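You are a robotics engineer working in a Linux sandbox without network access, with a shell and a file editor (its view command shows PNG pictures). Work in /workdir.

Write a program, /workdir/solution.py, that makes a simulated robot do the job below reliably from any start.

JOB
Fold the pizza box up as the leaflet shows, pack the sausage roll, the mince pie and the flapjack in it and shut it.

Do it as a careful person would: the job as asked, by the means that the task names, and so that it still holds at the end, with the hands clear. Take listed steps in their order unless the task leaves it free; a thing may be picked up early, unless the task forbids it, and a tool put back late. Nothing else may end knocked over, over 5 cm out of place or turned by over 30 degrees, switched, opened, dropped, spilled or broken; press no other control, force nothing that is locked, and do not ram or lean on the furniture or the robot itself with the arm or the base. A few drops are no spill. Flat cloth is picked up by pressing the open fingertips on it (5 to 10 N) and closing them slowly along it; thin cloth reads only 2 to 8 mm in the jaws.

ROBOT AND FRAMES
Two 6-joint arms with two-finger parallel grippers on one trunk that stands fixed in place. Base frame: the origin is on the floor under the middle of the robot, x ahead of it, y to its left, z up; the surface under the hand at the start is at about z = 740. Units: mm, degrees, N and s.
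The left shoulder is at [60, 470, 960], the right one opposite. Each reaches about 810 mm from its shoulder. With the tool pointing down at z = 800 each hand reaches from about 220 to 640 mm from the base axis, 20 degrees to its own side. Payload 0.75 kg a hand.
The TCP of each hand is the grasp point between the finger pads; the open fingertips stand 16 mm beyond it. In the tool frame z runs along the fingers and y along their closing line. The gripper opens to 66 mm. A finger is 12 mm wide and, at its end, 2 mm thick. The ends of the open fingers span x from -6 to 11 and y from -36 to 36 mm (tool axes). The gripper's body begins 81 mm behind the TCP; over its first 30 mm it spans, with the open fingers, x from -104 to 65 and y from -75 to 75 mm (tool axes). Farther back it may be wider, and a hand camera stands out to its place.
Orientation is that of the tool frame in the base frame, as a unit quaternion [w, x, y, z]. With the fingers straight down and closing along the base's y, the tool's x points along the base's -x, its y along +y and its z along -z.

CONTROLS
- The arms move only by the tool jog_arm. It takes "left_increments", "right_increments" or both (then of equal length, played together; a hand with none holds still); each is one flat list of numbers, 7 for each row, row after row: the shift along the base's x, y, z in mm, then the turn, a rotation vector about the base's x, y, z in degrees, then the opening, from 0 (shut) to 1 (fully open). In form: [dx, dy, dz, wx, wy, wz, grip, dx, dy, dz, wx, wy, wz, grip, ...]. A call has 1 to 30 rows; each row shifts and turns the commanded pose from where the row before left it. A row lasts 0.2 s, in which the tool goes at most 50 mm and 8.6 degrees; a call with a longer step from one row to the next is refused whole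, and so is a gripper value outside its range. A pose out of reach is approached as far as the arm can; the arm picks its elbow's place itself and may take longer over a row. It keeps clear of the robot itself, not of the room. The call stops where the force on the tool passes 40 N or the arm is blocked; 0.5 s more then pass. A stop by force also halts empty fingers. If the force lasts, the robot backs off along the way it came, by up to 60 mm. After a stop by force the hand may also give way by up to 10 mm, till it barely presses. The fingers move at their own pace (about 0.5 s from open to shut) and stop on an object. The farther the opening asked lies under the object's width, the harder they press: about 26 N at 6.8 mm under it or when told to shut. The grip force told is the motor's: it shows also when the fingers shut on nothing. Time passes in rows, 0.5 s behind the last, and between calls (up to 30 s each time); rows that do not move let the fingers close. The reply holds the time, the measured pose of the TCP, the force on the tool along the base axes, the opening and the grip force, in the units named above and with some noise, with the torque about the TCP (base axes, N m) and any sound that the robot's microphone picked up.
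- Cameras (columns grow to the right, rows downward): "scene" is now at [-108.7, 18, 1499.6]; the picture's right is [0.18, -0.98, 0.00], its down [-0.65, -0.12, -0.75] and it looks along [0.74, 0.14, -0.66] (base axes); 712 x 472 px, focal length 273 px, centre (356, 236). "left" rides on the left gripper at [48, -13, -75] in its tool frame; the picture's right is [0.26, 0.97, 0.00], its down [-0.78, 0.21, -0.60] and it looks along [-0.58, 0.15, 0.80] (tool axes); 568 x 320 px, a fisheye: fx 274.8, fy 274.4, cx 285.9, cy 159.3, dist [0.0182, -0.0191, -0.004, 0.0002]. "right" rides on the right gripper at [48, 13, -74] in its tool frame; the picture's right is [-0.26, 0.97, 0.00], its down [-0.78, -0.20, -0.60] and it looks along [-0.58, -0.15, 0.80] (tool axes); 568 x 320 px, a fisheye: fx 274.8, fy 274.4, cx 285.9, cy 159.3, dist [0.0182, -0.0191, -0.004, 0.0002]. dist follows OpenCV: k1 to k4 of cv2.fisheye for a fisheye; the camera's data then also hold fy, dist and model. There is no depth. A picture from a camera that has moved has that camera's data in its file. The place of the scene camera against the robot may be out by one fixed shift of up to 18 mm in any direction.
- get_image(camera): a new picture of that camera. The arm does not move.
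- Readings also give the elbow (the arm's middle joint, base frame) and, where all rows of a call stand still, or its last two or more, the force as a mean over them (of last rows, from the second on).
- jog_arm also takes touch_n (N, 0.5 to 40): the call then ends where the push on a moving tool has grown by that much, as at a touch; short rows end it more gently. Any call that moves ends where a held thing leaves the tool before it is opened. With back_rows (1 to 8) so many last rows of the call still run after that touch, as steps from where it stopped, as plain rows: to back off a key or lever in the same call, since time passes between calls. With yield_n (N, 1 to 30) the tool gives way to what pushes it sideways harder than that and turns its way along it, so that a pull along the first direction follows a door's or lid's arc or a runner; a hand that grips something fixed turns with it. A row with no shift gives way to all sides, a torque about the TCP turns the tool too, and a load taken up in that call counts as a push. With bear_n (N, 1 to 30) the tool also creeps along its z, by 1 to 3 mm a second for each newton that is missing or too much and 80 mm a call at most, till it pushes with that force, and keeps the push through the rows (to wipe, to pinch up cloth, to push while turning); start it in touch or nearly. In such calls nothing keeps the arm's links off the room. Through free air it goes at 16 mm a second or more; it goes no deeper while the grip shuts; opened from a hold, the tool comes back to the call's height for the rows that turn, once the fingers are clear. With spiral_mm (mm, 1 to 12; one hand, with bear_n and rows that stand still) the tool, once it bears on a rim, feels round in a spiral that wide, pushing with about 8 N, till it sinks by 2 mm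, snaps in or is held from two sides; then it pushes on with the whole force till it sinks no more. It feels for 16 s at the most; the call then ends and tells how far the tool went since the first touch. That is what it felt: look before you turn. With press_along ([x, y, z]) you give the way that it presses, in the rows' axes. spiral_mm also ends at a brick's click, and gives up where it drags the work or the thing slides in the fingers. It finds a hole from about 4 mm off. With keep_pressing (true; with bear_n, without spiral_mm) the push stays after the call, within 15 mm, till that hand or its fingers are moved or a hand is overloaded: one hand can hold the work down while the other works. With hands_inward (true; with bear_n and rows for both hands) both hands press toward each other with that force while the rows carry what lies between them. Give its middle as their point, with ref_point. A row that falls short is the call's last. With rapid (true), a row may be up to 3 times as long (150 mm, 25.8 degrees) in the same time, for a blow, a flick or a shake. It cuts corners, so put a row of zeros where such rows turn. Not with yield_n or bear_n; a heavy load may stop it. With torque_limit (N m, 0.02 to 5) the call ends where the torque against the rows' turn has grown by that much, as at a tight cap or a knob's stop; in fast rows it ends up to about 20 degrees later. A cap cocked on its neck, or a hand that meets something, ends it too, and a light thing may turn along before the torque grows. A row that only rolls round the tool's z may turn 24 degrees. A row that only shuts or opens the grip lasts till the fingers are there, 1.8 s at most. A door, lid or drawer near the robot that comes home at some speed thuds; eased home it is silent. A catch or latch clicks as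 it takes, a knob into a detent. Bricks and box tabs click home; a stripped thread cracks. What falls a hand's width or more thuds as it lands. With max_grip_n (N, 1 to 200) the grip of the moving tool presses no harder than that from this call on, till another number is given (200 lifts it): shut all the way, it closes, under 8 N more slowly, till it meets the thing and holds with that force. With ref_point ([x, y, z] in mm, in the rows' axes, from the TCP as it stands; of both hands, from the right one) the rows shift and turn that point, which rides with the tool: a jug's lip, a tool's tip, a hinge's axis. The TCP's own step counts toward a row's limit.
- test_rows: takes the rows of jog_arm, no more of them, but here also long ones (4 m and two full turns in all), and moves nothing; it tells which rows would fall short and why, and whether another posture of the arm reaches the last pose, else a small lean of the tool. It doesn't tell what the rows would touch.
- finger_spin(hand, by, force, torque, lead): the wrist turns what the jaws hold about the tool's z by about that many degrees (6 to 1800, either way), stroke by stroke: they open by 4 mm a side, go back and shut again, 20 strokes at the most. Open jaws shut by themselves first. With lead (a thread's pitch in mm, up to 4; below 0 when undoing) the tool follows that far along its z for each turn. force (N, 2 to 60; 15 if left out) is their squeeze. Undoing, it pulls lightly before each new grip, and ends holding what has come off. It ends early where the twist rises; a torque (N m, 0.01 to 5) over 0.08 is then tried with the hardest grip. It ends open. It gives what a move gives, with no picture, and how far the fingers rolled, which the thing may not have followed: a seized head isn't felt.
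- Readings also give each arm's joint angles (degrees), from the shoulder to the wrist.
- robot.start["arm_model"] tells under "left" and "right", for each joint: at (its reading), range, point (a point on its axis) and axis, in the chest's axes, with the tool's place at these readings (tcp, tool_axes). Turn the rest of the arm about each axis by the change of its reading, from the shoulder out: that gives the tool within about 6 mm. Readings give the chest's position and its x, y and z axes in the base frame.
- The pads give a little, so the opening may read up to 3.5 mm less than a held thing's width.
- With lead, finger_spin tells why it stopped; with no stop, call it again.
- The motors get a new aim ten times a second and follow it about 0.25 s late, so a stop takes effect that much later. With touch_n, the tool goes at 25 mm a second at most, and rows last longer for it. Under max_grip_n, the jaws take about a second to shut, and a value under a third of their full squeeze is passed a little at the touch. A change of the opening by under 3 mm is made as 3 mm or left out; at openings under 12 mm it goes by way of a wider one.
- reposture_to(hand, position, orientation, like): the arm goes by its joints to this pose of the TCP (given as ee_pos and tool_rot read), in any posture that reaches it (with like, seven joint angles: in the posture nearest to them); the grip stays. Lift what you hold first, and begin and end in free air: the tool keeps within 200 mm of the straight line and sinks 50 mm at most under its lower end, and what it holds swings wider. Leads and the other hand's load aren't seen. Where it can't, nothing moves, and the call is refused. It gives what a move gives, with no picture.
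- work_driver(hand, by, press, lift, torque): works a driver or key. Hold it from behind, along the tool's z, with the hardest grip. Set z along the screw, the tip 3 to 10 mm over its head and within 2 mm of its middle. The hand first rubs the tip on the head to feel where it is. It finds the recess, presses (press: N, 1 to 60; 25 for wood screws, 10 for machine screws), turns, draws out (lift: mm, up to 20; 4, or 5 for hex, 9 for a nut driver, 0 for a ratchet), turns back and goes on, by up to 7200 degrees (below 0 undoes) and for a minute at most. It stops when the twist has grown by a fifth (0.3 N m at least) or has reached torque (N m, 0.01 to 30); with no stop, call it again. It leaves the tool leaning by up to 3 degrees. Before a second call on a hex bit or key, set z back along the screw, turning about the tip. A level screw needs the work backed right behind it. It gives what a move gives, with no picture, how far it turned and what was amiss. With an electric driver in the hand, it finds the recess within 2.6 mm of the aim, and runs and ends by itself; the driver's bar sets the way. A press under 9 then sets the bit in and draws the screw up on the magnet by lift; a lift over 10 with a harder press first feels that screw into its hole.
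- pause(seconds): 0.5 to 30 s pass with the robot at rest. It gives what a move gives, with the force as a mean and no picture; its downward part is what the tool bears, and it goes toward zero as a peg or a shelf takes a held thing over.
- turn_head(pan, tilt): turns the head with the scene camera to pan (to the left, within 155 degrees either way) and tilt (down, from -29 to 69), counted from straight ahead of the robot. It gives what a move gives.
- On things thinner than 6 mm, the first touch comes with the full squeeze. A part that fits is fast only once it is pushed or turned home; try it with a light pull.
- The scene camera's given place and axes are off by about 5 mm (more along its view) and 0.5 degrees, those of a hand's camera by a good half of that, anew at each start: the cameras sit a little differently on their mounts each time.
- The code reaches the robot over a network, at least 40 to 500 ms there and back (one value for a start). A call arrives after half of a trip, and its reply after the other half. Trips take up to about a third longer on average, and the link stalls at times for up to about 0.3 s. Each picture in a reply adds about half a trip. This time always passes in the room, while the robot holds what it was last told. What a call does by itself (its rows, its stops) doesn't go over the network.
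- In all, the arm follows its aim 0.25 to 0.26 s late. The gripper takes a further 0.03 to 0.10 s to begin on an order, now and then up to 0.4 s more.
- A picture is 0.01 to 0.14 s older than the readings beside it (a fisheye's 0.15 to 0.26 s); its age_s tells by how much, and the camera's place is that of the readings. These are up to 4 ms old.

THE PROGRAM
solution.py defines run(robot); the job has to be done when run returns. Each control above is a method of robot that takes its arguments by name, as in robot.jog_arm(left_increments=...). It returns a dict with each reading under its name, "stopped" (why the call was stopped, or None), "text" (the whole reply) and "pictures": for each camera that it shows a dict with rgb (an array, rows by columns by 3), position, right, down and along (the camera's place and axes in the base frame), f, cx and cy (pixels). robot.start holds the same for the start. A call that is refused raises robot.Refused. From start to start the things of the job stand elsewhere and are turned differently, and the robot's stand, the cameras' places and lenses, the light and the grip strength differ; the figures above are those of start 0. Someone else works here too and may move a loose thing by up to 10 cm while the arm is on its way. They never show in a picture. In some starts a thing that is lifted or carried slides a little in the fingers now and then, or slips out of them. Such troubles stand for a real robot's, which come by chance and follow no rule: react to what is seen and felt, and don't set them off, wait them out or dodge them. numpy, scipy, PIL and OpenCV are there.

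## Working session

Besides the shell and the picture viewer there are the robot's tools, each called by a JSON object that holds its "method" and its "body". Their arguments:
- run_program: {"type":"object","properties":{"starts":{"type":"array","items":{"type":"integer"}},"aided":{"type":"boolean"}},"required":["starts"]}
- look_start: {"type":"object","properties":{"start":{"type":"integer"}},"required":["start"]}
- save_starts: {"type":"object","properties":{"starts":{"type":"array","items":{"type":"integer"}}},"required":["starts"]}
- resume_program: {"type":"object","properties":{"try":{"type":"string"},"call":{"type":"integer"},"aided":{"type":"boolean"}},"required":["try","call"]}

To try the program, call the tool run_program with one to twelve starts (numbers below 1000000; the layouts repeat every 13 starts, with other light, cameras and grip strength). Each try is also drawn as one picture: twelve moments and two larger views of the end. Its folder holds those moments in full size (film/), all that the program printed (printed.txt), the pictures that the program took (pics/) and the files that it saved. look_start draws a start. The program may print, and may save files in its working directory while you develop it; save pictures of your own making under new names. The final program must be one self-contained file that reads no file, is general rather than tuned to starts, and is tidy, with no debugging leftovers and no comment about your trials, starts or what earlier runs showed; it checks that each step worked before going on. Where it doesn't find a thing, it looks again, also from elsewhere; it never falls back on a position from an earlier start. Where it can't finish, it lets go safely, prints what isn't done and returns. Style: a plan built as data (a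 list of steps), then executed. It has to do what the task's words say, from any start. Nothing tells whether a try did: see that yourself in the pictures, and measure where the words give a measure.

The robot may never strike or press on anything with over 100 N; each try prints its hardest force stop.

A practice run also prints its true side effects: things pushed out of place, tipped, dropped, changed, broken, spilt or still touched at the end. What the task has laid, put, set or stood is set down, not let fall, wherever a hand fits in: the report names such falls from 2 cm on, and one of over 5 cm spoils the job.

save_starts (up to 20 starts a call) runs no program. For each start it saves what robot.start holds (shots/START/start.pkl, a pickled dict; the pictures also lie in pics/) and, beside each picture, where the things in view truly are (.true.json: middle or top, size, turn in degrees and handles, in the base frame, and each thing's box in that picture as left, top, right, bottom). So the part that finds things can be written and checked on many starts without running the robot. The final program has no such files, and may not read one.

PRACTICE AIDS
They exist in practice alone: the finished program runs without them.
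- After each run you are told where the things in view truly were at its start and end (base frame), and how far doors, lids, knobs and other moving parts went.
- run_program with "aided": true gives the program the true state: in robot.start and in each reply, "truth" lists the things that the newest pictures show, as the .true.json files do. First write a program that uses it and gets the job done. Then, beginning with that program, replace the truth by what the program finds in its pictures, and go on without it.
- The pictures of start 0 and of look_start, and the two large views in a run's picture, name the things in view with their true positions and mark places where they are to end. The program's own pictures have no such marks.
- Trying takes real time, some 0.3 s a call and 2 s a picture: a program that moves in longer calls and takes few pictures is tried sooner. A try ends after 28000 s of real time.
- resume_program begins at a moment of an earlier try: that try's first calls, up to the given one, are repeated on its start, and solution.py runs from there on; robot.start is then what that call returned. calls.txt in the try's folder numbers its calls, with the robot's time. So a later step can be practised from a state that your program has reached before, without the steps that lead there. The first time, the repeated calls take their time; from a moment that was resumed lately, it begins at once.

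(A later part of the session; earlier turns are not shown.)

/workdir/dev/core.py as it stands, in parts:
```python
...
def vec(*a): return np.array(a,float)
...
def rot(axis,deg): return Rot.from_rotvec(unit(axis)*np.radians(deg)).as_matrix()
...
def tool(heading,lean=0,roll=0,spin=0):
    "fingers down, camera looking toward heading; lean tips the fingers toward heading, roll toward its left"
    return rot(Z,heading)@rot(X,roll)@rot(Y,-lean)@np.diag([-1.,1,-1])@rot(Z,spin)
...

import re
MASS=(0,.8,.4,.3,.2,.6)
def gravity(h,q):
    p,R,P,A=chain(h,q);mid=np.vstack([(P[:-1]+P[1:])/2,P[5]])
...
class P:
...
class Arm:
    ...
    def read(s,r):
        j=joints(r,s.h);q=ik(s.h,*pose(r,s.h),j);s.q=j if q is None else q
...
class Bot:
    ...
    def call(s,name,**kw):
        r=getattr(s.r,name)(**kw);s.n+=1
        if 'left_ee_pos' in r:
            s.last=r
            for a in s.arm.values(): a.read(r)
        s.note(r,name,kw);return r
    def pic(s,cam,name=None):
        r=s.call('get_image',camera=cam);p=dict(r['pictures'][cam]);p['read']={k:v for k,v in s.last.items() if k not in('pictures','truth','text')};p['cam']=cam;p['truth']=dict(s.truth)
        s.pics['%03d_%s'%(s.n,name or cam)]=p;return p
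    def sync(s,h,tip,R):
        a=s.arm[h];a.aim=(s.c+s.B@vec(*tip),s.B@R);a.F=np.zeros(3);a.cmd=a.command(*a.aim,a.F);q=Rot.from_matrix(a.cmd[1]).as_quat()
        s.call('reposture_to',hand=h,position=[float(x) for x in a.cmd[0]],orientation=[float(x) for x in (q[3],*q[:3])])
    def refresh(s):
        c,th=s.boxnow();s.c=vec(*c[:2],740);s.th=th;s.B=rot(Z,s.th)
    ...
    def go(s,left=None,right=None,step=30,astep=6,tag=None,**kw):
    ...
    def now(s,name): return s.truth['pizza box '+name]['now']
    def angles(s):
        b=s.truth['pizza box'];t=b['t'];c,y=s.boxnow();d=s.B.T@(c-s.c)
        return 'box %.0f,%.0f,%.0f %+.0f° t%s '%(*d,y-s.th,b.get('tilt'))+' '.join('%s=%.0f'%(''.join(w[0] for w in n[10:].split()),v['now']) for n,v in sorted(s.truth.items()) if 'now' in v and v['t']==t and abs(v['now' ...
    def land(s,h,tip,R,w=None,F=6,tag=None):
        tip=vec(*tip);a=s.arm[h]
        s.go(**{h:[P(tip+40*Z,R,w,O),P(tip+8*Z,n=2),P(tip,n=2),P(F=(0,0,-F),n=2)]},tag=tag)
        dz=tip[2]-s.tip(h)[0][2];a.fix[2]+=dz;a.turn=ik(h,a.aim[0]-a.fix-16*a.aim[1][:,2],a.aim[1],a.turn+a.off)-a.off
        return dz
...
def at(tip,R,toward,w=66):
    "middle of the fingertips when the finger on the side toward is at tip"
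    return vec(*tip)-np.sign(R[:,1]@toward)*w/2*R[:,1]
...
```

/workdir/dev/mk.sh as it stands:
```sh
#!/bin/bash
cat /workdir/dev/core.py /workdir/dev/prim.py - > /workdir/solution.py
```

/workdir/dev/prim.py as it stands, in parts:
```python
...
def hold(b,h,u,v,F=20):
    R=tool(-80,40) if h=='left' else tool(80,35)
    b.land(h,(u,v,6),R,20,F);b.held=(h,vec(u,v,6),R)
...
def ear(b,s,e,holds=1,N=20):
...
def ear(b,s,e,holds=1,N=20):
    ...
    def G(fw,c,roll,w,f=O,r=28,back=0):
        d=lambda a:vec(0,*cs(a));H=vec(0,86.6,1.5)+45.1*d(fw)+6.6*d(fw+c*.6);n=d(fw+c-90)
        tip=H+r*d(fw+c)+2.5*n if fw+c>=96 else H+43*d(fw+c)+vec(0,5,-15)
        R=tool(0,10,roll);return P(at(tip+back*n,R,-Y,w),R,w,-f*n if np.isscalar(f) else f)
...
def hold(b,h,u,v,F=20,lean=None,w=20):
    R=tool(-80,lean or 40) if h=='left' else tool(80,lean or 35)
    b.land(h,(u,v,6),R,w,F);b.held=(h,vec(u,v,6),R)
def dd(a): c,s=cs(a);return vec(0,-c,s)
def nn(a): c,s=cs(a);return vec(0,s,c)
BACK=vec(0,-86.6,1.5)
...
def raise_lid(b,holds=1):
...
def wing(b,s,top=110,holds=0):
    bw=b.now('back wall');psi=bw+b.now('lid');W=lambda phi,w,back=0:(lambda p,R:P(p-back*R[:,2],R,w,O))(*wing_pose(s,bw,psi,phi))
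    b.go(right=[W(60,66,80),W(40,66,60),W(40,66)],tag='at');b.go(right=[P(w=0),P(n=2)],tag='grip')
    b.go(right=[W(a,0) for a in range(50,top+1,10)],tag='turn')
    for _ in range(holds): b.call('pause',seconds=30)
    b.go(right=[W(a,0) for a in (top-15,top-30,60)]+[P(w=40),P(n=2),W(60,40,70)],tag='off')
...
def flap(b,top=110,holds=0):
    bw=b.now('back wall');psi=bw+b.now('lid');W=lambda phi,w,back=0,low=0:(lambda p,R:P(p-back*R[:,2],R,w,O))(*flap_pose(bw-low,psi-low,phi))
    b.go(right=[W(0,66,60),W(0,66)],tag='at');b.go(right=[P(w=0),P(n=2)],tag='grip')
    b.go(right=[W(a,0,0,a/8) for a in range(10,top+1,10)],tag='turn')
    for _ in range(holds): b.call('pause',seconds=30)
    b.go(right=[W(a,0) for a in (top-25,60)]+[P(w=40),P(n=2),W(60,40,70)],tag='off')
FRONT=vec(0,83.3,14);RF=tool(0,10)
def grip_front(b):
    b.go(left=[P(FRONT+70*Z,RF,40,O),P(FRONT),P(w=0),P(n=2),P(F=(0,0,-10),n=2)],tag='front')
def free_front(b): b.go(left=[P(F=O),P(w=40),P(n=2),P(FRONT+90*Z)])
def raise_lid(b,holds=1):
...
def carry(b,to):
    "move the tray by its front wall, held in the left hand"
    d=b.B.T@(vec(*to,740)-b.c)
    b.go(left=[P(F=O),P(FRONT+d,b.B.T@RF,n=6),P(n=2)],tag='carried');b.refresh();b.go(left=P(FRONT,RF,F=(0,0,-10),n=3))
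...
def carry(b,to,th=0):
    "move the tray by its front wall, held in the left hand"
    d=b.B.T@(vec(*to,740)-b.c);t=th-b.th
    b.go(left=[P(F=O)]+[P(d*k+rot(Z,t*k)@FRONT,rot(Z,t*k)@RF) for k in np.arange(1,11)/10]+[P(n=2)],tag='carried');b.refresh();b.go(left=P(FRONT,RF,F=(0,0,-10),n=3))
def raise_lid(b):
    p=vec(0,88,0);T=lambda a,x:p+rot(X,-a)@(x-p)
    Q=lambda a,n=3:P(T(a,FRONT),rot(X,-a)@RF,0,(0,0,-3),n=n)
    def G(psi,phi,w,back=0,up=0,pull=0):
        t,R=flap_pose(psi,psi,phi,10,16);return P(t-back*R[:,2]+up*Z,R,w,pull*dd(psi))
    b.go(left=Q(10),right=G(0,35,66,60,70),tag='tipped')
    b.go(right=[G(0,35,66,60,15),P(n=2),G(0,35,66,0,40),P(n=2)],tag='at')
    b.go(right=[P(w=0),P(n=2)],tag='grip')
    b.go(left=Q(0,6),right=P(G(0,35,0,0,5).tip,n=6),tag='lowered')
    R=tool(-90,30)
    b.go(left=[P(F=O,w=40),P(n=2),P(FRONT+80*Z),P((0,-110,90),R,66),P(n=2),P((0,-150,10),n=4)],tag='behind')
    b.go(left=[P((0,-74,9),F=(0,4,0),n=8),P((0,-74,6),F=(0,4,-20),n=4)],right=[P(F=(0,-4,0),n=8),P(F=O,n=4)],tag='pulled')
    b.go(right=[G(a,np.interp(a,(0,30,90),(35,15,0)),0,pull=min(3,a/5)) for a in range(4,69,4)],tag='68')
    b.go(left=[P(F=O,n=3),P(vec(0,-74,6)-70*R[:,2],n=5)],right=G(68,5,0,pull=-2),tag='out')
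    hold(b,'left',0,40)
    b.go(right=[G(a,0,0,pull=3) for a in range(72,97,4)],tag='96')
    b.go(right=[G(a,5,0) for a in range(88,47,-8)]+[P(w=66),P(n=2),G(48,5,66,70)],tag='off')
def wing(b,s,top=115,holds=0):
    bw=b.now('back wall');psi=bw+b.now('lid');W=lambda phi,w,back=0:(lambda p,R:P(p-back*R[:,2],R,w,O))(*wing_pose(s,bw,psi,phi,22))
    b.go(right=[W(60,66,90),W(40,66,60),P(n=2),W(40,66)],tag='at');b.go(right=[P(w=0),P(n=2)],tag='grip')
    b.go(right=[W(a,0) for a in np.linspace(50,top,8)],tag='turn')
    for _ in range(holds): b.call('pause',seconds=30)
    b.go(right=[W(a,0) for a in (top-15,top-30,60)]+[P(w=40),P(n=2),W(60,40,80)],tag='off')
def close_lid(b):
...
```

{"method": "resume_program", "body": {"try": "034_start4", "call": 92, "aided": true}}

```text
start 4: the program ran to its end; ended at 506 s after 26 calls; force stops 0; side effects: bake box roll is still touched; bake box inner is still touched; picture: runs/040_start4/film.png
truly, at the start (base frame, mm): pizza box middle [397.0, -62.0, 742.0], turned 180.0 degrees; sausage roll middle [317.0, 378.0, 759.0], turned -167.0 degrees; pizza box inside top [397.0, -63.0, 743.0], turned 180.0 degrees; mince pie middle [330.0, 294.0, 759.0], turned -171.0 degrees; flapjack middle [343.0, 210.0, 757.0], turned -176.0 degrees; pizza box right front ear middle [294.0, 51.0, 742.0], turned to 0.0 degrees (shut 90.0, open 0.0); pizza box right side middle [293.0, -61.0, 742.0], turned to -0.0 degrees (shut 90.0, open 0.0); pizza box front wall middle [398.0, 48.0, 742.0], turned to -0.0 degrees (shut 90.0, open 0.0); pizza box wall top middle [398.0, 74.0, 742.0], turned to 0.0 degrees (shut 90.0, open 0.0); pizza box inner wall middle [398.0, 99.0, 742.0], turned to 0.0 degrees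 (shut 90.0, open 0.0); slate board middle [330.0, 294.0, 744.0], turned -171.0 degrees; pizza box right back ear middle [293.0, -170.0, 742.0], turned to -0.0 degrees (shut 90.0, open 0.0); pizza box back wall middle [397.0, -171.0, 742.0], turned to -0.0 degrees (shut 90.0, open 0.0); pizza box left front ear middle [502.0, 49.0, 742.0], turned to 0.0 degrees (shut 90.0, open 0.0); pizza box left side middle [501.0, -62.0, 742.0], turned to -0.0 degrees (shut 90.0, open 0.0); pizza box left back ear middle [501.0, -171.0, 742.0], turned to -0.0 degrees (shut 90.0, open 0.0)
truly, at the end (base frame, mm): pizza box middle [394.0, 68.0, 742.0], turned 178.0 degrees; sausage roll middle [317.0, 378.0, 759.0], turned -167.0 degrees; pizza box inside top [394.0, 67.0, 744.0], turned 178.0 degrees; mince pie middle [330.0, 294.0, 759.0], turned -171.0 degrees; flapjack middle [343.0, 210.0, 757.0], turned -176.0 degrees; pizza box inner wall middle [397.0, 148.0, 764.0], turned to 86.9 degrees (shut 90.0, open 0.0); pizza box right side middle [312.0, 72.0, 765.0], turned to 89.4 degrees (shut 90.0, open 0.0); pizza box front wall middle [397.0, 155.0, 764.0], turned to 89.4 degrees (shut 90.0, open 0.0); pizza box right front ear middle [344.0, 154.0, 764.0], turned to 89.6 degrees (shut 90.0, open 0.0); pizza box wall top middle [397.0, 152.0, 786.0], turned to 92.2 degrees (shut 90.0, open 0.0); pizza box left side middle [475.0, 65.0, 765.0], turned to 89.8 degrees (shut 90.0, open 0.0); pizza box right back ear middle [324.0, -32.0, 766.0], turned to 39.0 degrees (shut 90.0, open 0.0); pizza box back wall middle [389.0, -41.0, 742.0], turned to -2.4 degrees (shut 90.0, open 0.0); pizza box left back ear middle [447.0, -24.0, 766.0], turned to 74.1 degrees (shut 90.0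, open 0.0); pizza box lid flap middle [383.0, -217.0, 837.0], turned to 8.7 degrees (shut 90.0, open 0.0); slate board middle [330.0, 294.0, 744.0], turned -171.0 degrees
truly, parts that move: pizza box right front ear turns from 90 (shut) to 0 (open) degrees: 0 at the start, 0 to 90.9 on the way, 89.6 at the end; pizza box right side turns from 90 (shut) to 0 (open) degrees: -0 at the start, -0 to 89.8 on the way, 89.4 at the end; pizza box front wall turns from 90 (shut) to 0 (open) degrees: -0 at the start, -0 to 90.6 on the way, 89.4 at the end; pizza box wall top turns from 90 (shut) to 0 (open) degrees: 0 at the start, 0 to 94.3 on the way, 92.2 at the end; pizza box inner wall turns from 90 (shut) to 0 (open) degrees: 0 at the start, 0 to 98.9 on the way, 86.9 at the end; pizza box right back ear turns from 90 (shut) to 0 (open) degrees: -0 at the start, -11.1 to 80.6 on the way, 39 at the end; pizza box back wall turns from 90 (shut) to 0 (open) degrees: -0 at the start, -2.4 to 4.1 on the way, -2.4 at the end; pizza box left front ear turns from 90 (shut) to 0 (open) degrees: 0 at the start, 0 to 0 on the way, 0 at the end
9 rfe=91 rs=90 wt=94
#12 front l [ 0.7 81.2 14.8] e [ 0.7 -2.1  0.8] F [ 5 -5 15] w 8.4 32.6 box 0,-1,2 +0° t0 fw=90 iw=86 lbe=57 llw=1 ls=90 rbe=39 rfe=90 rs=90 wt=94
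#13 carried l [-37.8 147.9  15.9] e [ 0.6 -2.5  1.9] F [ 8 -8 -4] w 8.4 33.4 box -21,71,2 +14° t0 fw=90 iw=86 lbe=57 ls=90 rbe=39 rfe=90 rs=90 wt=94
MARK 14 [383.  32. 740.] -0.2864693488417416
#15 tipped l [ 0.9 87.  15.8] e [0.9 1.2 1.2] F [ 6 -4 -1] w 8.4 33.0 box -1,5,16 +0° t10 fw=90 iw=86 lbe=57 ls=90 rfe=90 rs=90 wt=94
#15 tipped r [  -8.9 -355.7  114.4] e [ 1.6 -0.2 -0.2] F [1 1 4] w 63.3 0.0 box -1,5,16 +0° t10 fw=90 iw=86 lbe=57 ls=90 rfe=90 rs=90 wt=94
#16 at r [  -1.6 -307.2   49.6] e [-1.6 -0.1 -1.1] F [-5 -1  4] w 63.3 0.1 box -1,5,16 +0° t10 fw=90 iw=86 llw=1 ls=90 rfe=90 rs=90 wt=94
#17 grip r [  -1.9 -305.4   49.1] e [-1.9  1.7 -1.5] F [-4  1  3] w 2.1 32.8 box -2,4,15 +0° t9 fw=89 iw=87 llw=1 ls=90 l=-2 lf=34 rfe=90 rs=90 wt=94
#18 lowered l [-1.  83.1 15.9] e [-1.  -0.2  1.9] F [-7  7  7] w 8.4 33.0 box -3,4,2 +0° t0 fw=90 iw=87 llw=1 ls=90 lf=35 rfe=90 rs=90 wt=94
#18 lowered r [  -2.  -306.9   15.7] e [-2.   0.2  0. ] F [-4 -2  6] w 1.8 33.0 box -3,4,2 +0° t0 fw=90 iw=87 llw=1 ls=90 lf=35 rfe=90 rs=90 wt=94
#19 behind l [  -1.4 -150.8   10.2] e [-1.4 -0.8  0.2] F [-9 13  2] w 65.4 0.1 box -0,5,2 +0° t0 iw=87 lbe=57 llw=1 ls=90 lf=36 rbe=39 rs=90 wt=92
#20 pulled l [  0.5 -62.9  -8.4] e [  0.5  11.1 -14.4] F [ 0  0 18] w 65.1 0.0 box 2,3,1 +0° t0 fw=89 iw=87 lbe=132 ls=90 lf=35 rbe=39 rs=90 wt=92
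#20 pulled r [   0.7 -307.5   15.4] e [ 0.7 -0.4 -0.3] F [-5  0  3] w 1.8 33.0 box 2,3,1 +0° t0 fw=89 iw=87 lbe=132 ls=90 lf=35 rbe=39 rs=90 wt=92
#21 68 r [  -3.6 -172.8  197.4] e [ -3.6  -4.  -11.7] F [ -6  -5 -17] w 1.8 33.0 box 2,0,5 +0° t2 bw=4 fw=89 iw=87 lbe=131 ls=90 l=71 lf=-2 rbe=39 rs=89 wt=92
#22 out l [ -0.  -39.9  67.3] e [-0.  -0.9  0.7] F [ 8 -8 -5] w 65.4 0.0 box 12,37,15 -1° t8 bw=4 iw=87 lbe=74 llw=1 ls=90 l=51 lf=10 rbe=39 rs=89 wt=92
#22 out r [   0.7 -171.3  206.6] e [ 0.7 -2.4 -2.5] F [ 5  4 -2] w 1.8 33.0 box 12,37,15 -1° t8 bw=4 iw=87 lbe=74 llw=1 ls=90 l=51 lf=10 rbe=39 rs=89 wt=92
#24 96 r [  2.5 -67.3 219.4] e [ 2.5 -4.  -4.3] F [ -9 -18 -11] w 1.8 32.7 box 12,37,13 -2° t8 bw=4 fw=89 iw=87 lbe=74 ls=90 l=87 lf=-2 rbe=39 rfe=90 rs=89 wt=92
#25 off r [ -11.6 -276.6  223.3] e [ 0.5 -0.1 -0.2] F [ 0  1 -5] w 66.0 0.0 box 11,36,2 -2° t1 bw=-2 fw=89 iw=87 lbe=74 ls=90 lf=9 rbe=39 rfe=90 rs=89 wt=92
MARK 26 [394.  68. 740.] -2.145305021319267
```

```bash
cd /workdir; cat $(ls -d runs/* | tail -1)/printed.txt | sed 's/fw=90 iw=100 //;s/ rfe=90//;s/ ls=89//;s/ rs=89//;s/ wt=8.//' | cut -c1-200 | head -40
```

```text
#4 beside r [ -92.  -123.    14.5] e [-1.1 -1.8  0.4] F [-3 -4  4] w 40.2 0.0 box 0,0,2 +0° t1 fw=89 iw=87 lbe=-1 rbe=-11 wt=92
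#5 ear r [-30.2 -63.6  13.9] e [-0.1 -0.3 -0.2] F [-1 -7  2] w 39.9 0.1 box -15,13,1 -13° t0 fw=91 iw=85 lbe=-1 llw=1 ls=90 rbe=81 rfe=91 rs=90 wt=94
#6 off r [ -27.4 -137.6   65.6] e [ 0.5  0.6 -0.5] F [ 5  5 -5] w 40.2 0.0 box -15,13,2 -13° t0 fw=91 iw=85 lbe=-1 llw=1 ls=90 rbe=39 rfe=91 rs=90 wt=94
#7 beside r [  91.3 -121.1   14.1] e [ 0.4  0.1 -0. ] F [-9 -4  3] w 40.2 0.0 box -15,13,1 -13° t0 fw=91 iw=85 lbe=-1 llw=1 ls=90 rbe=39 rfe=91 rs=90 wt=94
#8 ear r [ 33.9 -64.6  15.5] e [ 3.8 -1.3  1.3] F [-7 -5  2] w 40.2 0.0 box -15,13,1 -13° t0 fw=91 iw=85 lbe=114 llw=1 ls=90 rbe=39 rfe=91 rs=90 wt=94
#9 off r [  29.4 -137.4   66.5] e [1.4 0.8 0.3] F [ 8  4 -5] w 40.2 0.1 box -17,13,1 -13° t0 fw=90 iw=85 lbe=57 llw=1 ls=90 rbe=39 rfe=91 rs=90 wt=94
#12 front l [ 0.7 81.2 14.8] e [ 0.7 -2.1  0.8] F [ 5 -5 15] w 8.4 32.6 box 0,-1,2 +0° t0 fw=90 iw=86 lbe=57 llw=1 ls=90 rbe=39 rs=90 wt=94
#13 carried l [-37.8 147.9  15.9] e [ 0.6 -2.5  1.9] F [ 8 -8 -4] w 8.4 33.4 box -21,71,2 +14° t0 fw=90 iw=86 lbe=57 ls=90 rbe=39 rs=90 wt=94
MARK 14 [383.  32. 740.] -0.2864693488417416
#15 tipped l [ 0.9 87.  15.8] e [0.9 1.2 1.2] F [ 6 -4 -1] w 8.4 33.0 box -1,5,16 +0° t10 fw=90 iw=86 lbe=57 ls=90 rs=90 wt=94
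#15 tipped r [  -8.9 -355.7  114.4] e [ 1.6 -0.2 -0.2] F [1 1 4] w 63.3 0.0 box -1,5,16 +0° t10 fw=90 iw=86 lbe=57 ls=90 rs=90 wt=94
#16 at r [  -1.6 -307.2   49.6] e [-1.6 -0.1 -1.1] F [-5 -1  4] w 63.3 0.1 box -1,5,16 +0° t10 fw=90 iw=86 llw=1 ls=90 rs=90 wt=94
#17 grip r [  -1.9 -305.4   49.1] e [-1.9  1.7 -1.5] F [-4  1  3] w 2.1 32.8 box -2,4,15 +0° t9 fw=89 iw=87 llw=1 ls=90 l=-2 lf=34 rs=90 wt=94
#18 lowered l [-1.  83.1 15.9] e [-1.  -0.2  1.9] F [-7  7  7] w 8.4 33.0 box -3,4,2 +0° t0 fw=90 iw=87 llw=1 ls=90 lf=35 rs=90 wt=94
#18 lowered r [  -2.  -306.9   15.7] e [-2.   0.2  0. ] F [-4 -2  6] w 1.8 33.0 box -3,4,2 +0° t0 fw=90 iw=87 llw=1 ls=90 lf=35 rs=90 wt=94
#19 behind l [  -1.4 -150.8   10.2] e [-1.4 -0.8  0.2] F [-9 13  2] w 65.4 0.1 box -0,5,2 +0° t0 iw=87 lbe=57 llw=1 ls=90 lf=36 rbe=39 rs=90 wt=92
#20 pulled l [  0.5 -62.9  -8.4] e [  0.5  11.1 -14.4] F [ 0  0 18] w 65.1 0.0 box 2,3,1 +0° t0 fw=89 iw=87 lbe=132 ls=90 lf=35 rbe=39 rs=90 wt=92
#20 pulled r [   0.7 -307.5   15.4] e [ 0.7 -0.4 -0.3] F [-5  0  3] w 1.8 33.0 box 2,3,1 +0° t0 fw=89 iw=87 lbe=132 ls=90 lf=35 rbe=39 rs=90 wt=92
#21 68 r [  -3.6 -172.8  197.4] e [ -3.6  -4.  -11.7] F [ -6  -5 -17] w 1.8 33.0 box 2,0,5 +0° t2 bw=4 fw=89 iw=87 lbe=131 ls=90 l=71 lf=-2 rbe=39 wt=92
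#22 out l [ -0.  -39.9  67.3] e [-0.  -0.9  0.7] F [ 8 -8 -5] w 65.4 0.0 box 12,37,15 -1° t8 bw=4 iw=87 lbe=74 llw=1 ls=90 l=51 lf=10 rbe=39 wt=92
#22 out r [   0.7 -171.3  206.6] e [ 0.7 -2.4 -2.5] F [ 5  4 -2] w 1.8 33.0 box 12,37,15 -1° t8 bw=4 iw=87 lbe=74 llw=1 ls=90 l=51 lf=10 rbe=39 wt=92
#24 96 r [  2.5 -67.3 219.4] e [ 2.5 -4.  -4.3] F [ -9 -18 -11] w 1.8 32.7 box 12,37,13 -2° t8 bw=4 fw=89 iw=87 lbe=74 ls=90 l=87 lf=-2 rbe=39 wt=92
#25 off r [ -11.6 -276.6  223.3] e [ 0.5 -0.1 -0.2] F [ 0  1 -5] w 66.0 0.0 box 11,36,2 -2° t1 bw=-2 fw=89 iw=87 lbe=74 ls=90 lf=9 rbe=39 wt=92
MARK 26 [394.  68. 740.] -2.145305021319267
```

```bash
cd /workdir; cat >> dev/prim.py <<'E'
def hold_in(b,u,v,F=22,lean=12):
    R=tool(-90,lean);b.go(left=P((u,v,90),R,44,O));dz=b.land('left',(u,v,5),R,44,F);b.held=('left',vec(u,v,5),R);print('hold dz %.1f'%dz)
def unhold(b):
    h,tip,R=b.held;b.go(**{h:[P(F=O,n=2),P(tip+70*Z-R[:,2]*30)]})
E
python3 - <<'E'
s=open('/workdir/dev/prim.py').read()
s=s.replace("""    hold(b,'left',0,40)
    b.go(right=[G(a,0,0,pull=3)""","""    hold_in(b,0,12,20,32)
    b.go(right=[G(a,0,0,pull=3)""")
open('/workdir/dev/prim.py','w').write(s)
s=open('/workdir/dev/core.py').read()
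s=s.replace("""if 'now' in v and v['t']==t and abs(v['now'])>=1)""","""if 'now' in v and v['t']==t and abs(v['now'])>=1 and not (n[10:] in QUIET and abs(v['now']-90)<3 or n[10:] in('wall top','inner wall') and QUIET))""").replace("import re\n","import re\nQUIET=[]\n")
open('/workdir/dev/core.py','w').write(s)
E
dev/mk.sh <<'E'
QUIET+=['front wall','left side','right side','left front ear','right front ear']
def exp(b):
    b.sync('right',(-20,-200,150),tool(80,20));b.sync('left',(0,100,150),tool(0,10));b.refresh()
    grip_front(b);carry(b,(385,30));free_front(b);b.refresh()
    for s in (-1,1): hold_in(b,-s*35,25);ear(b,s,-1,0,130);b.go(right=P((0,-230,150),tool(70,20)));unhold(b)
    b.go(right=P((0,-260,150),tool(0,10)));b.refresh();grip_front(b)
    print('MARK',b.n,b.c,b.th)
    raise_lid(b);b.pic('scene');b.refresh()
    print('MARK',b.n,b.c,b.th)
    if b.now('back wall')<25: return
    wing(b,1);wing(b,-1);flap(b);b.pic('scene');unhold(b);b.refresh()
    b.go(right=P((0,-330,260),tool(45,20)));grip_front(b);carry(b,(385,-5),-40)
    print('MARK',b.n,b.c,b.th)
    close_lid(b)
    print('MARK',b.n,b.c,b.th)
E
```

```text
(no output)
```

{"method": "resume_program", "body": {"try": "034_start4", "call": 92, "aided": true}}

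```text
start 4: the program ran to its end; ended at 525 s after 35 calls; force stops 0; side effects: bake box is still touched; picture: runs/041_start4/film.png
truly, at the start (base frame, mm): pizza box middle [397.0, -62.0, 742.0], turned 180.0 degrees; sausage roll middle [317.0, 378.0, 759.0], turned -167.0 degrees; pizza box inside top [397.0, -63.0, 743.0], turned 180.0 degrees; mince pie middle [330.0, 294.0, 759.0], turned -171.0 degrees; flapjack middle [343.0, 210.0, 757.0], turned -176.0 degrees; pizza box right front ear middle [294.0, 51.0, 742.0], turned to 0.0 degrees (shut 90.0, open 0.0); pizza box right side middle [293.0, -61.0, 742.0], turned to -0.0 degrees (shut 90.0, open 0.0); pizza box front wall middle [398.0, 48.0, 742.0], turned to -0.0 degrees (shut 90.0, open 0.0); pizza box wall top middle [398.0, 74.0, 742.0], turned to 0.0 degrees (shut 90.0, open 0.0); pizza box inner wall middle [398.0, 99.0, 742.0], turned to 0.0 degrees (shut 90.0, open 0.0); slate board middle [330.0, 294.0, 744.0], turned -171.0 degrees; pizza box right back ear middle [293.0, -170.0, 742.0], turned to -0.0 degrees (shut 90.0, open 0.0); pizza box back wall middle [397.0, -171.0, 742.0], turned to -0.0 degrees (shut 90.0, open 0.0); pizza box left front ear middle [502.0, 49.0, 742.0], turned to 0.0 degrees (shut 90.0, open 0.0); pizza box left side middle [501.0, -62.0, 742.0], turned to -0.0 degrees (shut 90.0, open 0.0); pizza box left back ear middle [501.0, -171.0, 742.0], turned to -0.0 degrees (shut 90.0, open 0.0)
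truly, at the end (base frame, mm): pizza box middle [380.0, 65.0, 741.0], turned -180.0 degrees; sausage roll middle [317.0, 378.0, 759.0], turned -167.0 degrees; pizza box inside top [380.0, 64.0, 743.0], turned -180.0 degrees; mince pie middle [330.0, 294.0, 759.0], turned -171.0 degrees; flapjack middle [343.0, 210.0, 757.0], turned -176.0 degrees; pizza box right side middle [298.0, 65.0, 764.0], turned to 88.6 degrees (shut 90.0, open 0.0); pizza box left side middle [462.0, 66.0, 764.0], turned to 88.7 degrees (shut 90.0, open 0.0); pizza box inner wall middle [379.0, 145.0, 766.0], turned to 99.1 degrees (shut 90.0, open 0.0); pizza box front wall middle [379.0, 152.0, 764.0], turned to 89.4 degrees (shut 90.0, open 0.0); pizza box wall top middle [379.0, 149.0, 787.0], turned to 79.9 degrees (shut 90.0, open 0.0); pizza box right back ear middle [323.0, -22.0, 764.0], turned to 81.4 degrees (shut 90.0, open 0.0); pizza box left back ear middle [437.0, -18.0, 764.0], turned to 87.7 degrees (shut 90.0, open 0.0); pizza box right front ear middle [326.0, 148.0, 765.0], turned to 89.7 degrees (shut 90.0, open 0.0); pizza box back wall middle [380.0, -43.0, 748.0], turned to 16.1 degrees (shut 90.0, open 0.0); pizza box lid flap middle [382.0, -214.0, 856.0], turned to 10.5 degrees (shut 90.0, open 0.0); pizza box lid middle [381.0, -133.0, 799.0], turned to 17.1 degrees (shut 90.0, open 0.0)
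truly, parts that move: pizza box right front ear turns from 90 (shut) to 0 (open) degrees: 0 at the start, 0 to 89.7 on the way, 89.7 at the end; pizza box right side turns from 90 (shut) to 0 (open) degrees: -0 at the start, -0 to 88.8 on the way, 88.6 at the end; pizza box front wall turns from 90 (shut) to 0 (open) degrees: -0 at the start, -0 to 89.8 on the way, 89.4 at the end; pizza box wall top turns from 90 (shut) to 0 (open) degrees: 0 at the start, 0 to 80.8 on the way, 79.9 at the end; pizza box inner wall turns from 90 (shut) to 0 (open) degrees: 0 at the start, 0 to 100 on the way, 99.1 at the end; pizza box right back ear turns from 90 (shut) to 0 (open) degrees: -0 at the start, -11.1 to 157.9 on the way, 81.4 at the end; pizza box back wall turns from 90 (shut) to 0 (open) degrees: -0 at the start, -0.7 to 53.5 on the way, 16.1 at the end; pizza box left front ear turns from 90 (shut) to 0 (open) degrees: 0 at the start, 0 to 0 on the way, 0 at the end
.7   14.3] e [-0.5 -0.5  0.2] F [-2 -4  3] w 40.2 0.0 box 0,0,1 +0° t0 lbe=-1 rbe=-11
#10 ear r [-31.7 -63.   16.1] e [-1.6  0.2  1.9] F [-3 -8  3] w 39.9 0.0 box 0,0,1 +0° t0 lbe=-1 rbe=158
#11 off r [ -27.  -137.7   65.9] e [ 0.9  0.5 -0.3] F [ 5  6 -5] w 40.2 0.1 box 0,0,1 +0° t0 lbe=-1 rbe=81
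hold dz -0.6
#16 beside r [  90.2 -122.    14.1] e [-0.8 -0.8 -0.1] F [-9 -6  4] w 40.2 0.1 box -2,1,1 +0° t0 lbe=-1 llw=1 rbe=81
#17 ear r [ 32.3 -65.8  15.2] e [ 2.2 -2.6  1.1] F [-10 -10   4] w 39.6 0.0 box -2,1,1 +0° t0 lbe=150 llw=1 rbe=81
#18 off r [  28.3 -137.8   66.7] e [0.3 0.4 0.5] F [ 9  6 -6] w 40.2 0.1 box -2,1,1 +0° t0 lbe=77 llw=1 rbe=81
#22 front l [ 1.4 82.1 15.3] e [ 1.4 -1.2  1.3] F [ 2 -4 15] w 8.4 32.4 box 0,3,2 +0° t0 lbe=77 rbe=81
MARK 22 [380.  36. 740.] 0.7864693488417416
#23 tipped l [ 0.8 86.1 15.8] e [0.8 0.3 1.2] F [ 4 -5 -3] w 8.4 33.0 box -1,7,16 +0° t9 lbe=77 rbe=81
#23 tipped r [  -9.6 -356.5  115. ] e [ 0.8 -1.   0.5] F [1 0 3] w 66.0 0.1 box -1,7,16 +0° t9 lbe=77 rbe=81
#24 at r [  -2.  -308.3   49.2] e [-2.  -1.2 -1.4] F [-3 -1  3] w 66.0 0.0 box -1,7,16 +0° t9 llw=1
#25 grip r [  -2.3 -306.1   49.7] e [-2.3  1.  -1. ] F [-5  0  4] w 2.1 32.7 box -1,7,15 +0° t9 llw=1 l=-2 lf=34
#26 lowered l [-0.8 84.8 15.2] e [-0.8  1.5  1.2] F [-7  9 10] w 8.4 32.5 box -2,6,1 +0° t0 llw=1 lf=35
#26 lowered r [  -2.6 -307.7   16.8] e [-2.6 -0.6  1.1] F [-7 -4 10] w 1.8 32.9 box -2,6,1 +0° t0 llw=1 lf=35
#27 behind l [  -1.4 -149.8   10.4] e [-1.4  0.2  0.4] F [-8 12  4] w 66.0 0.1 box 0,7,2 -1° t0 lbe=77 llw=1 lf=35 rbe=81
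#28 pulled l [  5.3 -71.7   7.3] e [5.3 2.3 1.3] F [ 2 -5 22] w 65.7 0.1 box 0,7,1 +0° t0 lbe=151 lf=35 rbe=144
#28 pulled r [  -0.6 -306.9   16.5] e [-0.6  0.2  0.8] F [-1 -3  5] w 1.8 32.9 box 0,7,1 +0° t0 lbe=151 lf=35 rbe=144
#29 68 r [  -3.2 -168.4  210.8] e [-3.2  0.5  1.6] F [-8 -8 -2] w 1.8 32.7 box 0,8,1 -0° t0 bw=33 lbe=151 llw=1 l=40 rbe=144
#30 out l [  0.8 -39.3  67.2] e [ 0.8 -0.3  0.6] F [ 7 -8 -5] w 66.0 0.0 box -1,34,7 +0° t3 bw=26 lbe=88 llw=1 l=35 lf=9 rbe=83
#30 out r [  -2.4 -169.1  208.7] e [-2.4 -0.1 -0.4] F [5 6 0] w 1.8 32.9 box -1,34,7 +0° t3 bw=26 lbe=88 llw=1 l=35 lf=9 rbe=83
hold dz -4.2
#33 96 r [ -5.5 -60.8 227.2] e [-5.5  2.4  3.5] F [ -9 -14  -4] w 1.8 33.0 box 0,30,1 -0° t0 bw=54 lbe=88 l=44 lf=-2 rbe=86
#34 off r [ -12.9 -276.6  222.6] e [-0.8 -0.1 -0.8] F [ 0  2 -5] w 66.0 0.0 box 0,29,1 -0° t0 bw=16 lbe=88 l=17 lf=10 rbe=81
MARK 35 [380.  65. 740.] 0.2864693488417416
```

```bash
cd /workdir; cat $(ls -d runs/* | tail -1)/printed.txt | cut -c1-200 | head -n -28
```

```text
(no output)
```

```bash
cd /workdir; cat >> dev/prim.py <<'E'
def raise_lid(b):
    R=tool(0,10,25);out=-Y;p=vec(0,88,0)
    def arc(a,r,f=0): return P(at(BACK+r*dd(a)-2*nn(a),R,out),R,66,f*nn(a))
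    Q=lambda a:P(p+rot(X,-a)@(FRONT-p),rot(X,-a)@RF,0,(0,0,-3),n=3)
    b.go(left=Q(12),right=[P(arc(0,280).tip+100*Z,R,66)],tag='tipped')
    b.go(right=[arc(7,275),arc(8,236)],tag='under')
    b.go(left=[Q(0),P(F=(0,0,-15))],right=[arc(8,230,0),P(n=3)],tag='lowered')
    b.go(right=[arc(a,np.interp(a,(15,95),(222,205)),1) for a in range(15,96,5)],tag='up')
    b.go(right=[arc(a,215) for a in (85,75,65,55,45,35)]+[arc(35,285),arc(40,300)],tag='off')
def wall_up(b,holds=1):
    bw=b.now('back wall');l=b.now('lid')
    def T(bw,l,L,f=0,back=0):
        psi=bw+l;return P(BACK+45.1*dd(bw)+L*dd(psi)-(3+back)*nn(psi),tool(0,10,np.clip(133-psi,42,85)),0,f*nn(psi))
    b.go(right=[P(T(bw,l,230,0,60).tip,tool(0,10,60),0),T(bw,l,200,0,35),T(bw,l,115,0,25)],tag='behind')
    b.go(right=[T(45,20,105,1),T(55,32,95,1.5)],tag='mid')
    b.go(right=[T(65,30,60,2.5),T(78,25,25,4),T(88,15,0,6),P((0,-89,38),F=(0,9,0),n=3)],left=[P(F=(0,-1,-15),n=2),P(F=(0,-4,-15),n=4)],step=15,tag='wall')
    for _ in range(holds): b.call('pause',seconds=30)
    b.go(right=[T(85,15,10,3),T(72,15,50,1),T(60,15,95),T(47,12,115,0,25),T(47,12,200,0,35),P(T(47,12,240,0,50).tip,tool(0,10,50))],left=P(F=(0,0,-12),n=4),tag='off')
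E
dev/mk.sh <<'E'
QUIET+=['front wall','left side','right side','left front ear','right front ear']
def exp(b):
    b.sync('right',(-20,-200,150),tool(80,20));b.sync('left',(0,100,150),tool(0,10));b.refresh()
    grip_front(b);carry(b,(385,30));free_front(b);b.refresh()
    for s in (-1,1): hold_in(b,-s*35,25);ear(b,s,-1,1,130);b.go(right=P((0,-230,150),tool(70,20)));unhold(b)
    b.go(right=P((0,-260,150),tool(0,10)));b.refresh();grip_front(b)
    raise_lid(b);b.refresh()
    print('MARK',b.n,b.c,b.th)
    if b.now('back wall')<15: return
    wall_up(b);b.pic('scene');b.refresh()
    wing(b,1);wing(b,-1);flap(b);b.pic('scene');b.refresh()
    b.go(right=P((0,-330,260),tool(45,20)));carry(b,(385,-5),-40)
    print('MARK',b.n,b.c,b.th)
    close_lid(b)
    print('MARK',b.n,b.c,b.th)
E
```

```text
(no output)
```

{"method": "resume_program", "body": {"try": "034_start4", "call": 92, "aided": true}}

```text
start 4: the program ran to its end; ended at 565 s after 29 calls; force stops 0; side effects: bake box front is still touched; bake box inner is still touched; picture: runs/042_start4/film.png
truly, at the start (base frame, mm): pizza box middle [397.0, -62.0, 742.0], turned 180.0 degrees; sausage roll middle [317.0, 378.0, 759.0], turned -167.0 degrees; pizza box inside top [397.0, -63.0, 743.0], turned 180.0 degrees; mince pie middle [330.0, 294.0, 759.0], turned -171.0 degrees; flapjack middle [343.0, 210.0, 757.0], turned -176.0 degrees; pizza box right front ear middle [294.0, 51.0, 742.0], turned to 0.0 degrees (shut 90.0, open 0.0); pizza box right side middle [293.0, -61.0, 742.0], turned to -0.0 degrees (shut 90.0, open 0.0); pizza box front wall middle [398.0, 48.0, 742.0], turned to -0.0 degrees (shut 90.0, open 0.0); pizza box wall top middle [398.0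, 74.0, 742.0], turned to 0.0 degrees (shut 90.0, open 0.0); pizza box inner wall middle [398.0, 99.0, 742.0], turned to 0.0 degrees (shut 90.0, open 0.0); slate board middle [330.0, 294.0, 744.0], turned -171.0 degrees; pizza box right back ear middle [293.0, -170.0, 742.0], turned to -0.0 degrees (shut 90.0, open 0.0); pizza box back wall middle [397.0, -171.0, 742.0], turned to -0.0 degrees (shut 90.0, open 0.0); pizza box left front ear middle [502.0, 49.0, 742.0], turned to 0.0 degrees (shut 90.0, open 0.0); pizza box left side middle [501.0, -62.0, 742.0], turned to -0.0 degrees (shut 90.0, open 0.0); pizza box left back ear middle [501.0, -171.0, 742.0], turned to -0.0 degrees (shut 90.0, open 0.0)
truly, at the end (base frame, mm): pizza box middle [381.0, 43.0, 742.0], turned -179.0 degrees; sausage roll middle [317.0, 378.0, 759.0], turned -167.0 degrees; pizza box inside top [381.0, 42.0, 743.0], turned -179.0 degrees; mince pie middle [330.0, 294.0, 759.0], turned -171.0 degrees; flapjack middle [343.0, 210.0, 757.0], turned -176.0 degrees; pizza box inner wall middle [379.0, 124.0, 765.0], turned to 99.3 degrees (shut 90.0, open 0.0); pizza box front wall middle [379.0, 130.0, 764.0], turned to 90.0 degrees (shut 90.0, open 0.0); pizza box wall top middle [379.0, 127.0, 787.0], turned to 81.2 degrees (shut 90.0, open 0.0); pizza box right front ear middle [326.0, 126.0, 765.0], turned to 89.6 degrees (shut 90.0, open 0.0); pizza box left front ear middle [432.0, 128.0, 765.0], turned to 89.6 degrees (shut 90.0, open 0.0); pizza box right side middle [299.0, 41.0, 764.0], turned to 88.8 degrees (shut 90.0, open 0.0); pizza box lid flap middle [388.0, -238.0, 843.0], turned to 1.4 degrees (shut 90.0, open 0.0); pizza box left side middle [463.0, 45.0, 764.0],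 turned to 88.8 degrees (shut 90.0, open 0.0); pizza box right back ear middle [326.0, -36.0, 765.0], turned to 100.7 degrees (shut 90.0, open 0.0); slate board middle [330.0, 294.0, 744.0], turned -171.0 degrees; pizza box left back ear middle [440.0, -35.0, 765.0], turned to 98.1 degrees (shut 90.0, open 0.0)
truly, parts that move: pizza box right front ear turns from 90 (shut) to 0 (open) degrees: 0 at the start, 0 to 89.8 on the way, 89.6 at the end; pizza box right side turns from 90 (shut) to 0 (open) degrees: -0 at the start, -0 to 88.8 on the way, 88.8 at the end; pizza box front wall turns from 90 (shut) to 0 (open) degrees: -0 at the start, -0 to 90.3 on the way, 90 at the end; pizza box wall top turns from 90 (shut) to 0 (open) degrees: 0 at the start, 0 to 81.2 on the way, 81.2 at the end; pizza box inner wall turns from 90 (shut) to 0 (open) degrees: 0 at the start, 0 to 99.9 on the way, 99.3 at the end; pizza box right back ear turns from 90 (shut) to 0 (open) degrees: -0 at the start, -11.1 to 168.1 on the way, 100.7 at the end; pizza box back wall turns from 90 (shut) to 0 (open) degrees: -0 at the start, -0.3 to 0.1 on the way, -0.3 at the end; pizza box left front ear turns from 90 (shut) to 0 (open) degrees: 0 at the start, 0 to 89.6 on the way, 89.6 at the end
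#3 front l [ 0.1 83.2 14.7] e [ 0.1 -0.1  0.7] F [ 1 -1 15] w 8.4 32.8 box 1,1,2 +0° t0 rbe=-11
#4 carried l [-21.5 167.4  16. ] e [ 1.5 -2.4  2. ] F [ 6 -8 -5] w 8.4 33.0 box -21,88,2 +1° t0 
hold dz 6.0
#9 beside r [ -91.5 -121.9   14.2] e [-0.6 -0.7  0.1] F [-3 -4  4] w 40.2 0.0 box 0,0,1 +0° t0 lbe=-1 rbe=-11
#10 ear r [-32.  -61.9  16.1] e [-2.   1.4  2. ] F [-2 -9  3] w 39.9 0.1 box 0,0,1 +0° t0 lbe=-1 rbe=159
     box -1,0,1 -0° t0 lbe=-1 rbe=168
#12 off r [ -27.6 -137.5   65.8] e [ 0.4  0.7 -0.4] F [ 5  6 -4] w 40.2 0.1 box -1,0,1 -0° t0 lbe=-1 rbe=101
hold dz -0.5
#17 beside r [  90.3 -122.3   13.9] e [-0.6 -1.1 -0.2] F [-8 -6  4] w 40.2 0.0 box -3,0,1 +0° t0 lbe=-1 llw=1 rbe=101
#18 ear r [ 32.6 -65.5  15.6] e [ 2.5 -2.3  1.4] F [-10 -10   4] w 39.9 0.1 box -3,0,1 +0° t0 lbe=159 llw=1 rbe=101
     box -2,1,1 +0° t0 lbe=164 llw=1 rbe=101
#20 off r [  28.3 -138.    66.7] e [0.3 0.2 0.5] F [ 7  6 -5] w 40.2 0.1 box -2,1,1 +0° t0 lbe=98 llw=1 rbe=101
#24 front l [ 2.2 82.5 15.7] e [ 2.2 -0.8  1.7] F [ 0 -2 17] w 8.4 32.9 box 0,4,1 +0° t0 lbe=98 rbe=101
#25 tipped l [ 2.2 86.9 16.4] e [2.2 0.6 1.7] F [ 6 -5 -1] w 8.4 33.1 box -1,8,19 +0° t12 lbe=98 rbe=101
#25 tipped r [   1.  -337.6  114.5] e [ 1.  -0.9  1. ] F [2 0 3] w 65.4 0.0 box -1,8,19 +0° t12 lbe=98 rbe=101
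#26 under r [  -1.1 -291.1   46.5] e [-1.1 -0.4  0.2] F [-5 -3  2] w 65.4 0.0 box -1,8,19 +0° t12 llw=1 l=-3
#27 lowered l [ 1.2 85.2 15.6] e [1.2 1.9 1.6] F [-4  6 20] w 8.4 33.3 box -1,6,1 +1° t0 llw=1 l=4 rbe=101
#27 lowered r [   0.3 -287.1   45. ] e [ 0.3 -2.4 -0.4] F [-5 -5  3] w 65.7 1.0 box -1,6,1 +1° t0 llw=1 l=4 rbe=101
#28 up r [ -1.2 -40.3 220.1] e [-1.2  0.5  0.2] F [-6 -9 -1] w 65.7 0.4 box 0,7,3 +1° t1 l=90 lf=2 rbe=101
#29 off r [  -0.9 -288.6  206. ] e [-0.9 -0.8 -0.7] F [ 0  0 -4] w 65.4 0.1 box 0,6,2 +1° t0 lbe=98 lf=1 rbe=101
MARK 29 [381.  43. 740.] 1.072881419087551
```

```bash
cd /workdir; cat $(ls -d runs/* | tail -1)/printed.txt | cut -c1-200 | head -n -26
```

```text
(no output)
```

```bash
cd /workdir; python3 - <<'E'
s=open('/workdir/dev/prim.py').read()
s=s.replace("""b.go(right=[arc(7,275),arc(8,236)],tag='under')
    b.go(left=[Q(0),P(F=(0,0,-15))],right=[arc(8,230,0),P(n=3)],tag='lowered')
    b.go(right=[arc(a,np.interp(a,(15,95),(222,205)),1) for a in range(15,96,5)],tag='up')
    b.go(right=[arc(a,215) for a in (85,75,65,55,45,35)]""","""b.go(right=[arc(7,275),arc(8,222)],tag='under')
    b.go(left=[Q(0),P(F=(0,0,-15))],right=[arc(8,218,0),P(n=3)],tag='lowered')
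    b.go(right=[arc(a,np.interp(a,(15,95),(218,222)),1) for a in range(15,96,5)],tag='up')
    b.go(right=[arc(a,222) for a in (85,75,65,55,45,35)]""")
s=s.replace("""    bw=b.now('back wall');l=b.now('lid')
    def T(""","""    bw,l=33,12
    def T(""")
s+='''
def lid_state(b):
    "back wall and lid angles from where the flap or the wings are"
    t=b.truth;n=t['pizza box']['t'];f=lambda k:t.get('pizza box '+k,{}).get('t')==n
    if f('back wall') and f('lid'): return b.now('back wall'),b.now('lid')
    for k in ('lid','back wall'):
        if not f(k): print('   stale',k)
    return b.now('back wall'),b.now('lid')
'''
open('/workdir/dev/prim.py','w').write(s)
E
python3 - <<'E'
import pickle
o=pickle.load(open('/workdir/runs/042_start4/out.pkl','rb'))
for t in o['log'][-1]['r']['truth']:
    if 'flap' in t['name'] or 'front wall' in t['name']: print(t)
print(o['log'][-1]['name'],[t['name'] for t in o['log'][-1]['r']['truth']])
E
```

```text
{'name': 'flapjack', 'centre': [343.0, 210.0, 757.0], 'size': [70.0, 36.0, 19.0], 'yaw': -176.0, 'tilt': 0, 'foot_top_z': [748.0, 767.0]}
{'name': 'pizza box front wall', 'centre': [379.0, 130.0, 764.0], 'moves': 'turns', 'axis': [1.0, 0.02, 0.0], 'pivot': [379.0, 130.0, 741.0], 'now': 90.0, 'shut_open': [90.0, 0.0]}
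{'name': 'pizza box lid flap', 'centre': [388.0, -238.0, 843.0], 'handles': [[388.0, -247.0, 849.0]], 'moves': 'turns', 'axis': [-1.0, -0.02, 0.0], 'pivot': [388.0, -224.0, 832.0], 'now': 1.4, 'shut_open': [90.0, 0.0]}
jog_arm ['pizza box', 'sausage roll', 'pizza box inside', 'mince pie', 'flapjack', 'pizza box inner wall', 'pizza box front wall', 'pizza box wall top', 'pizza box right front ear', 'pizza box right side', 'pizza box lid flap', 'pizza box left side', 'pizza box right back ear', 'slate board', 'pizza box left back ear', 'pizza box back wall']
```

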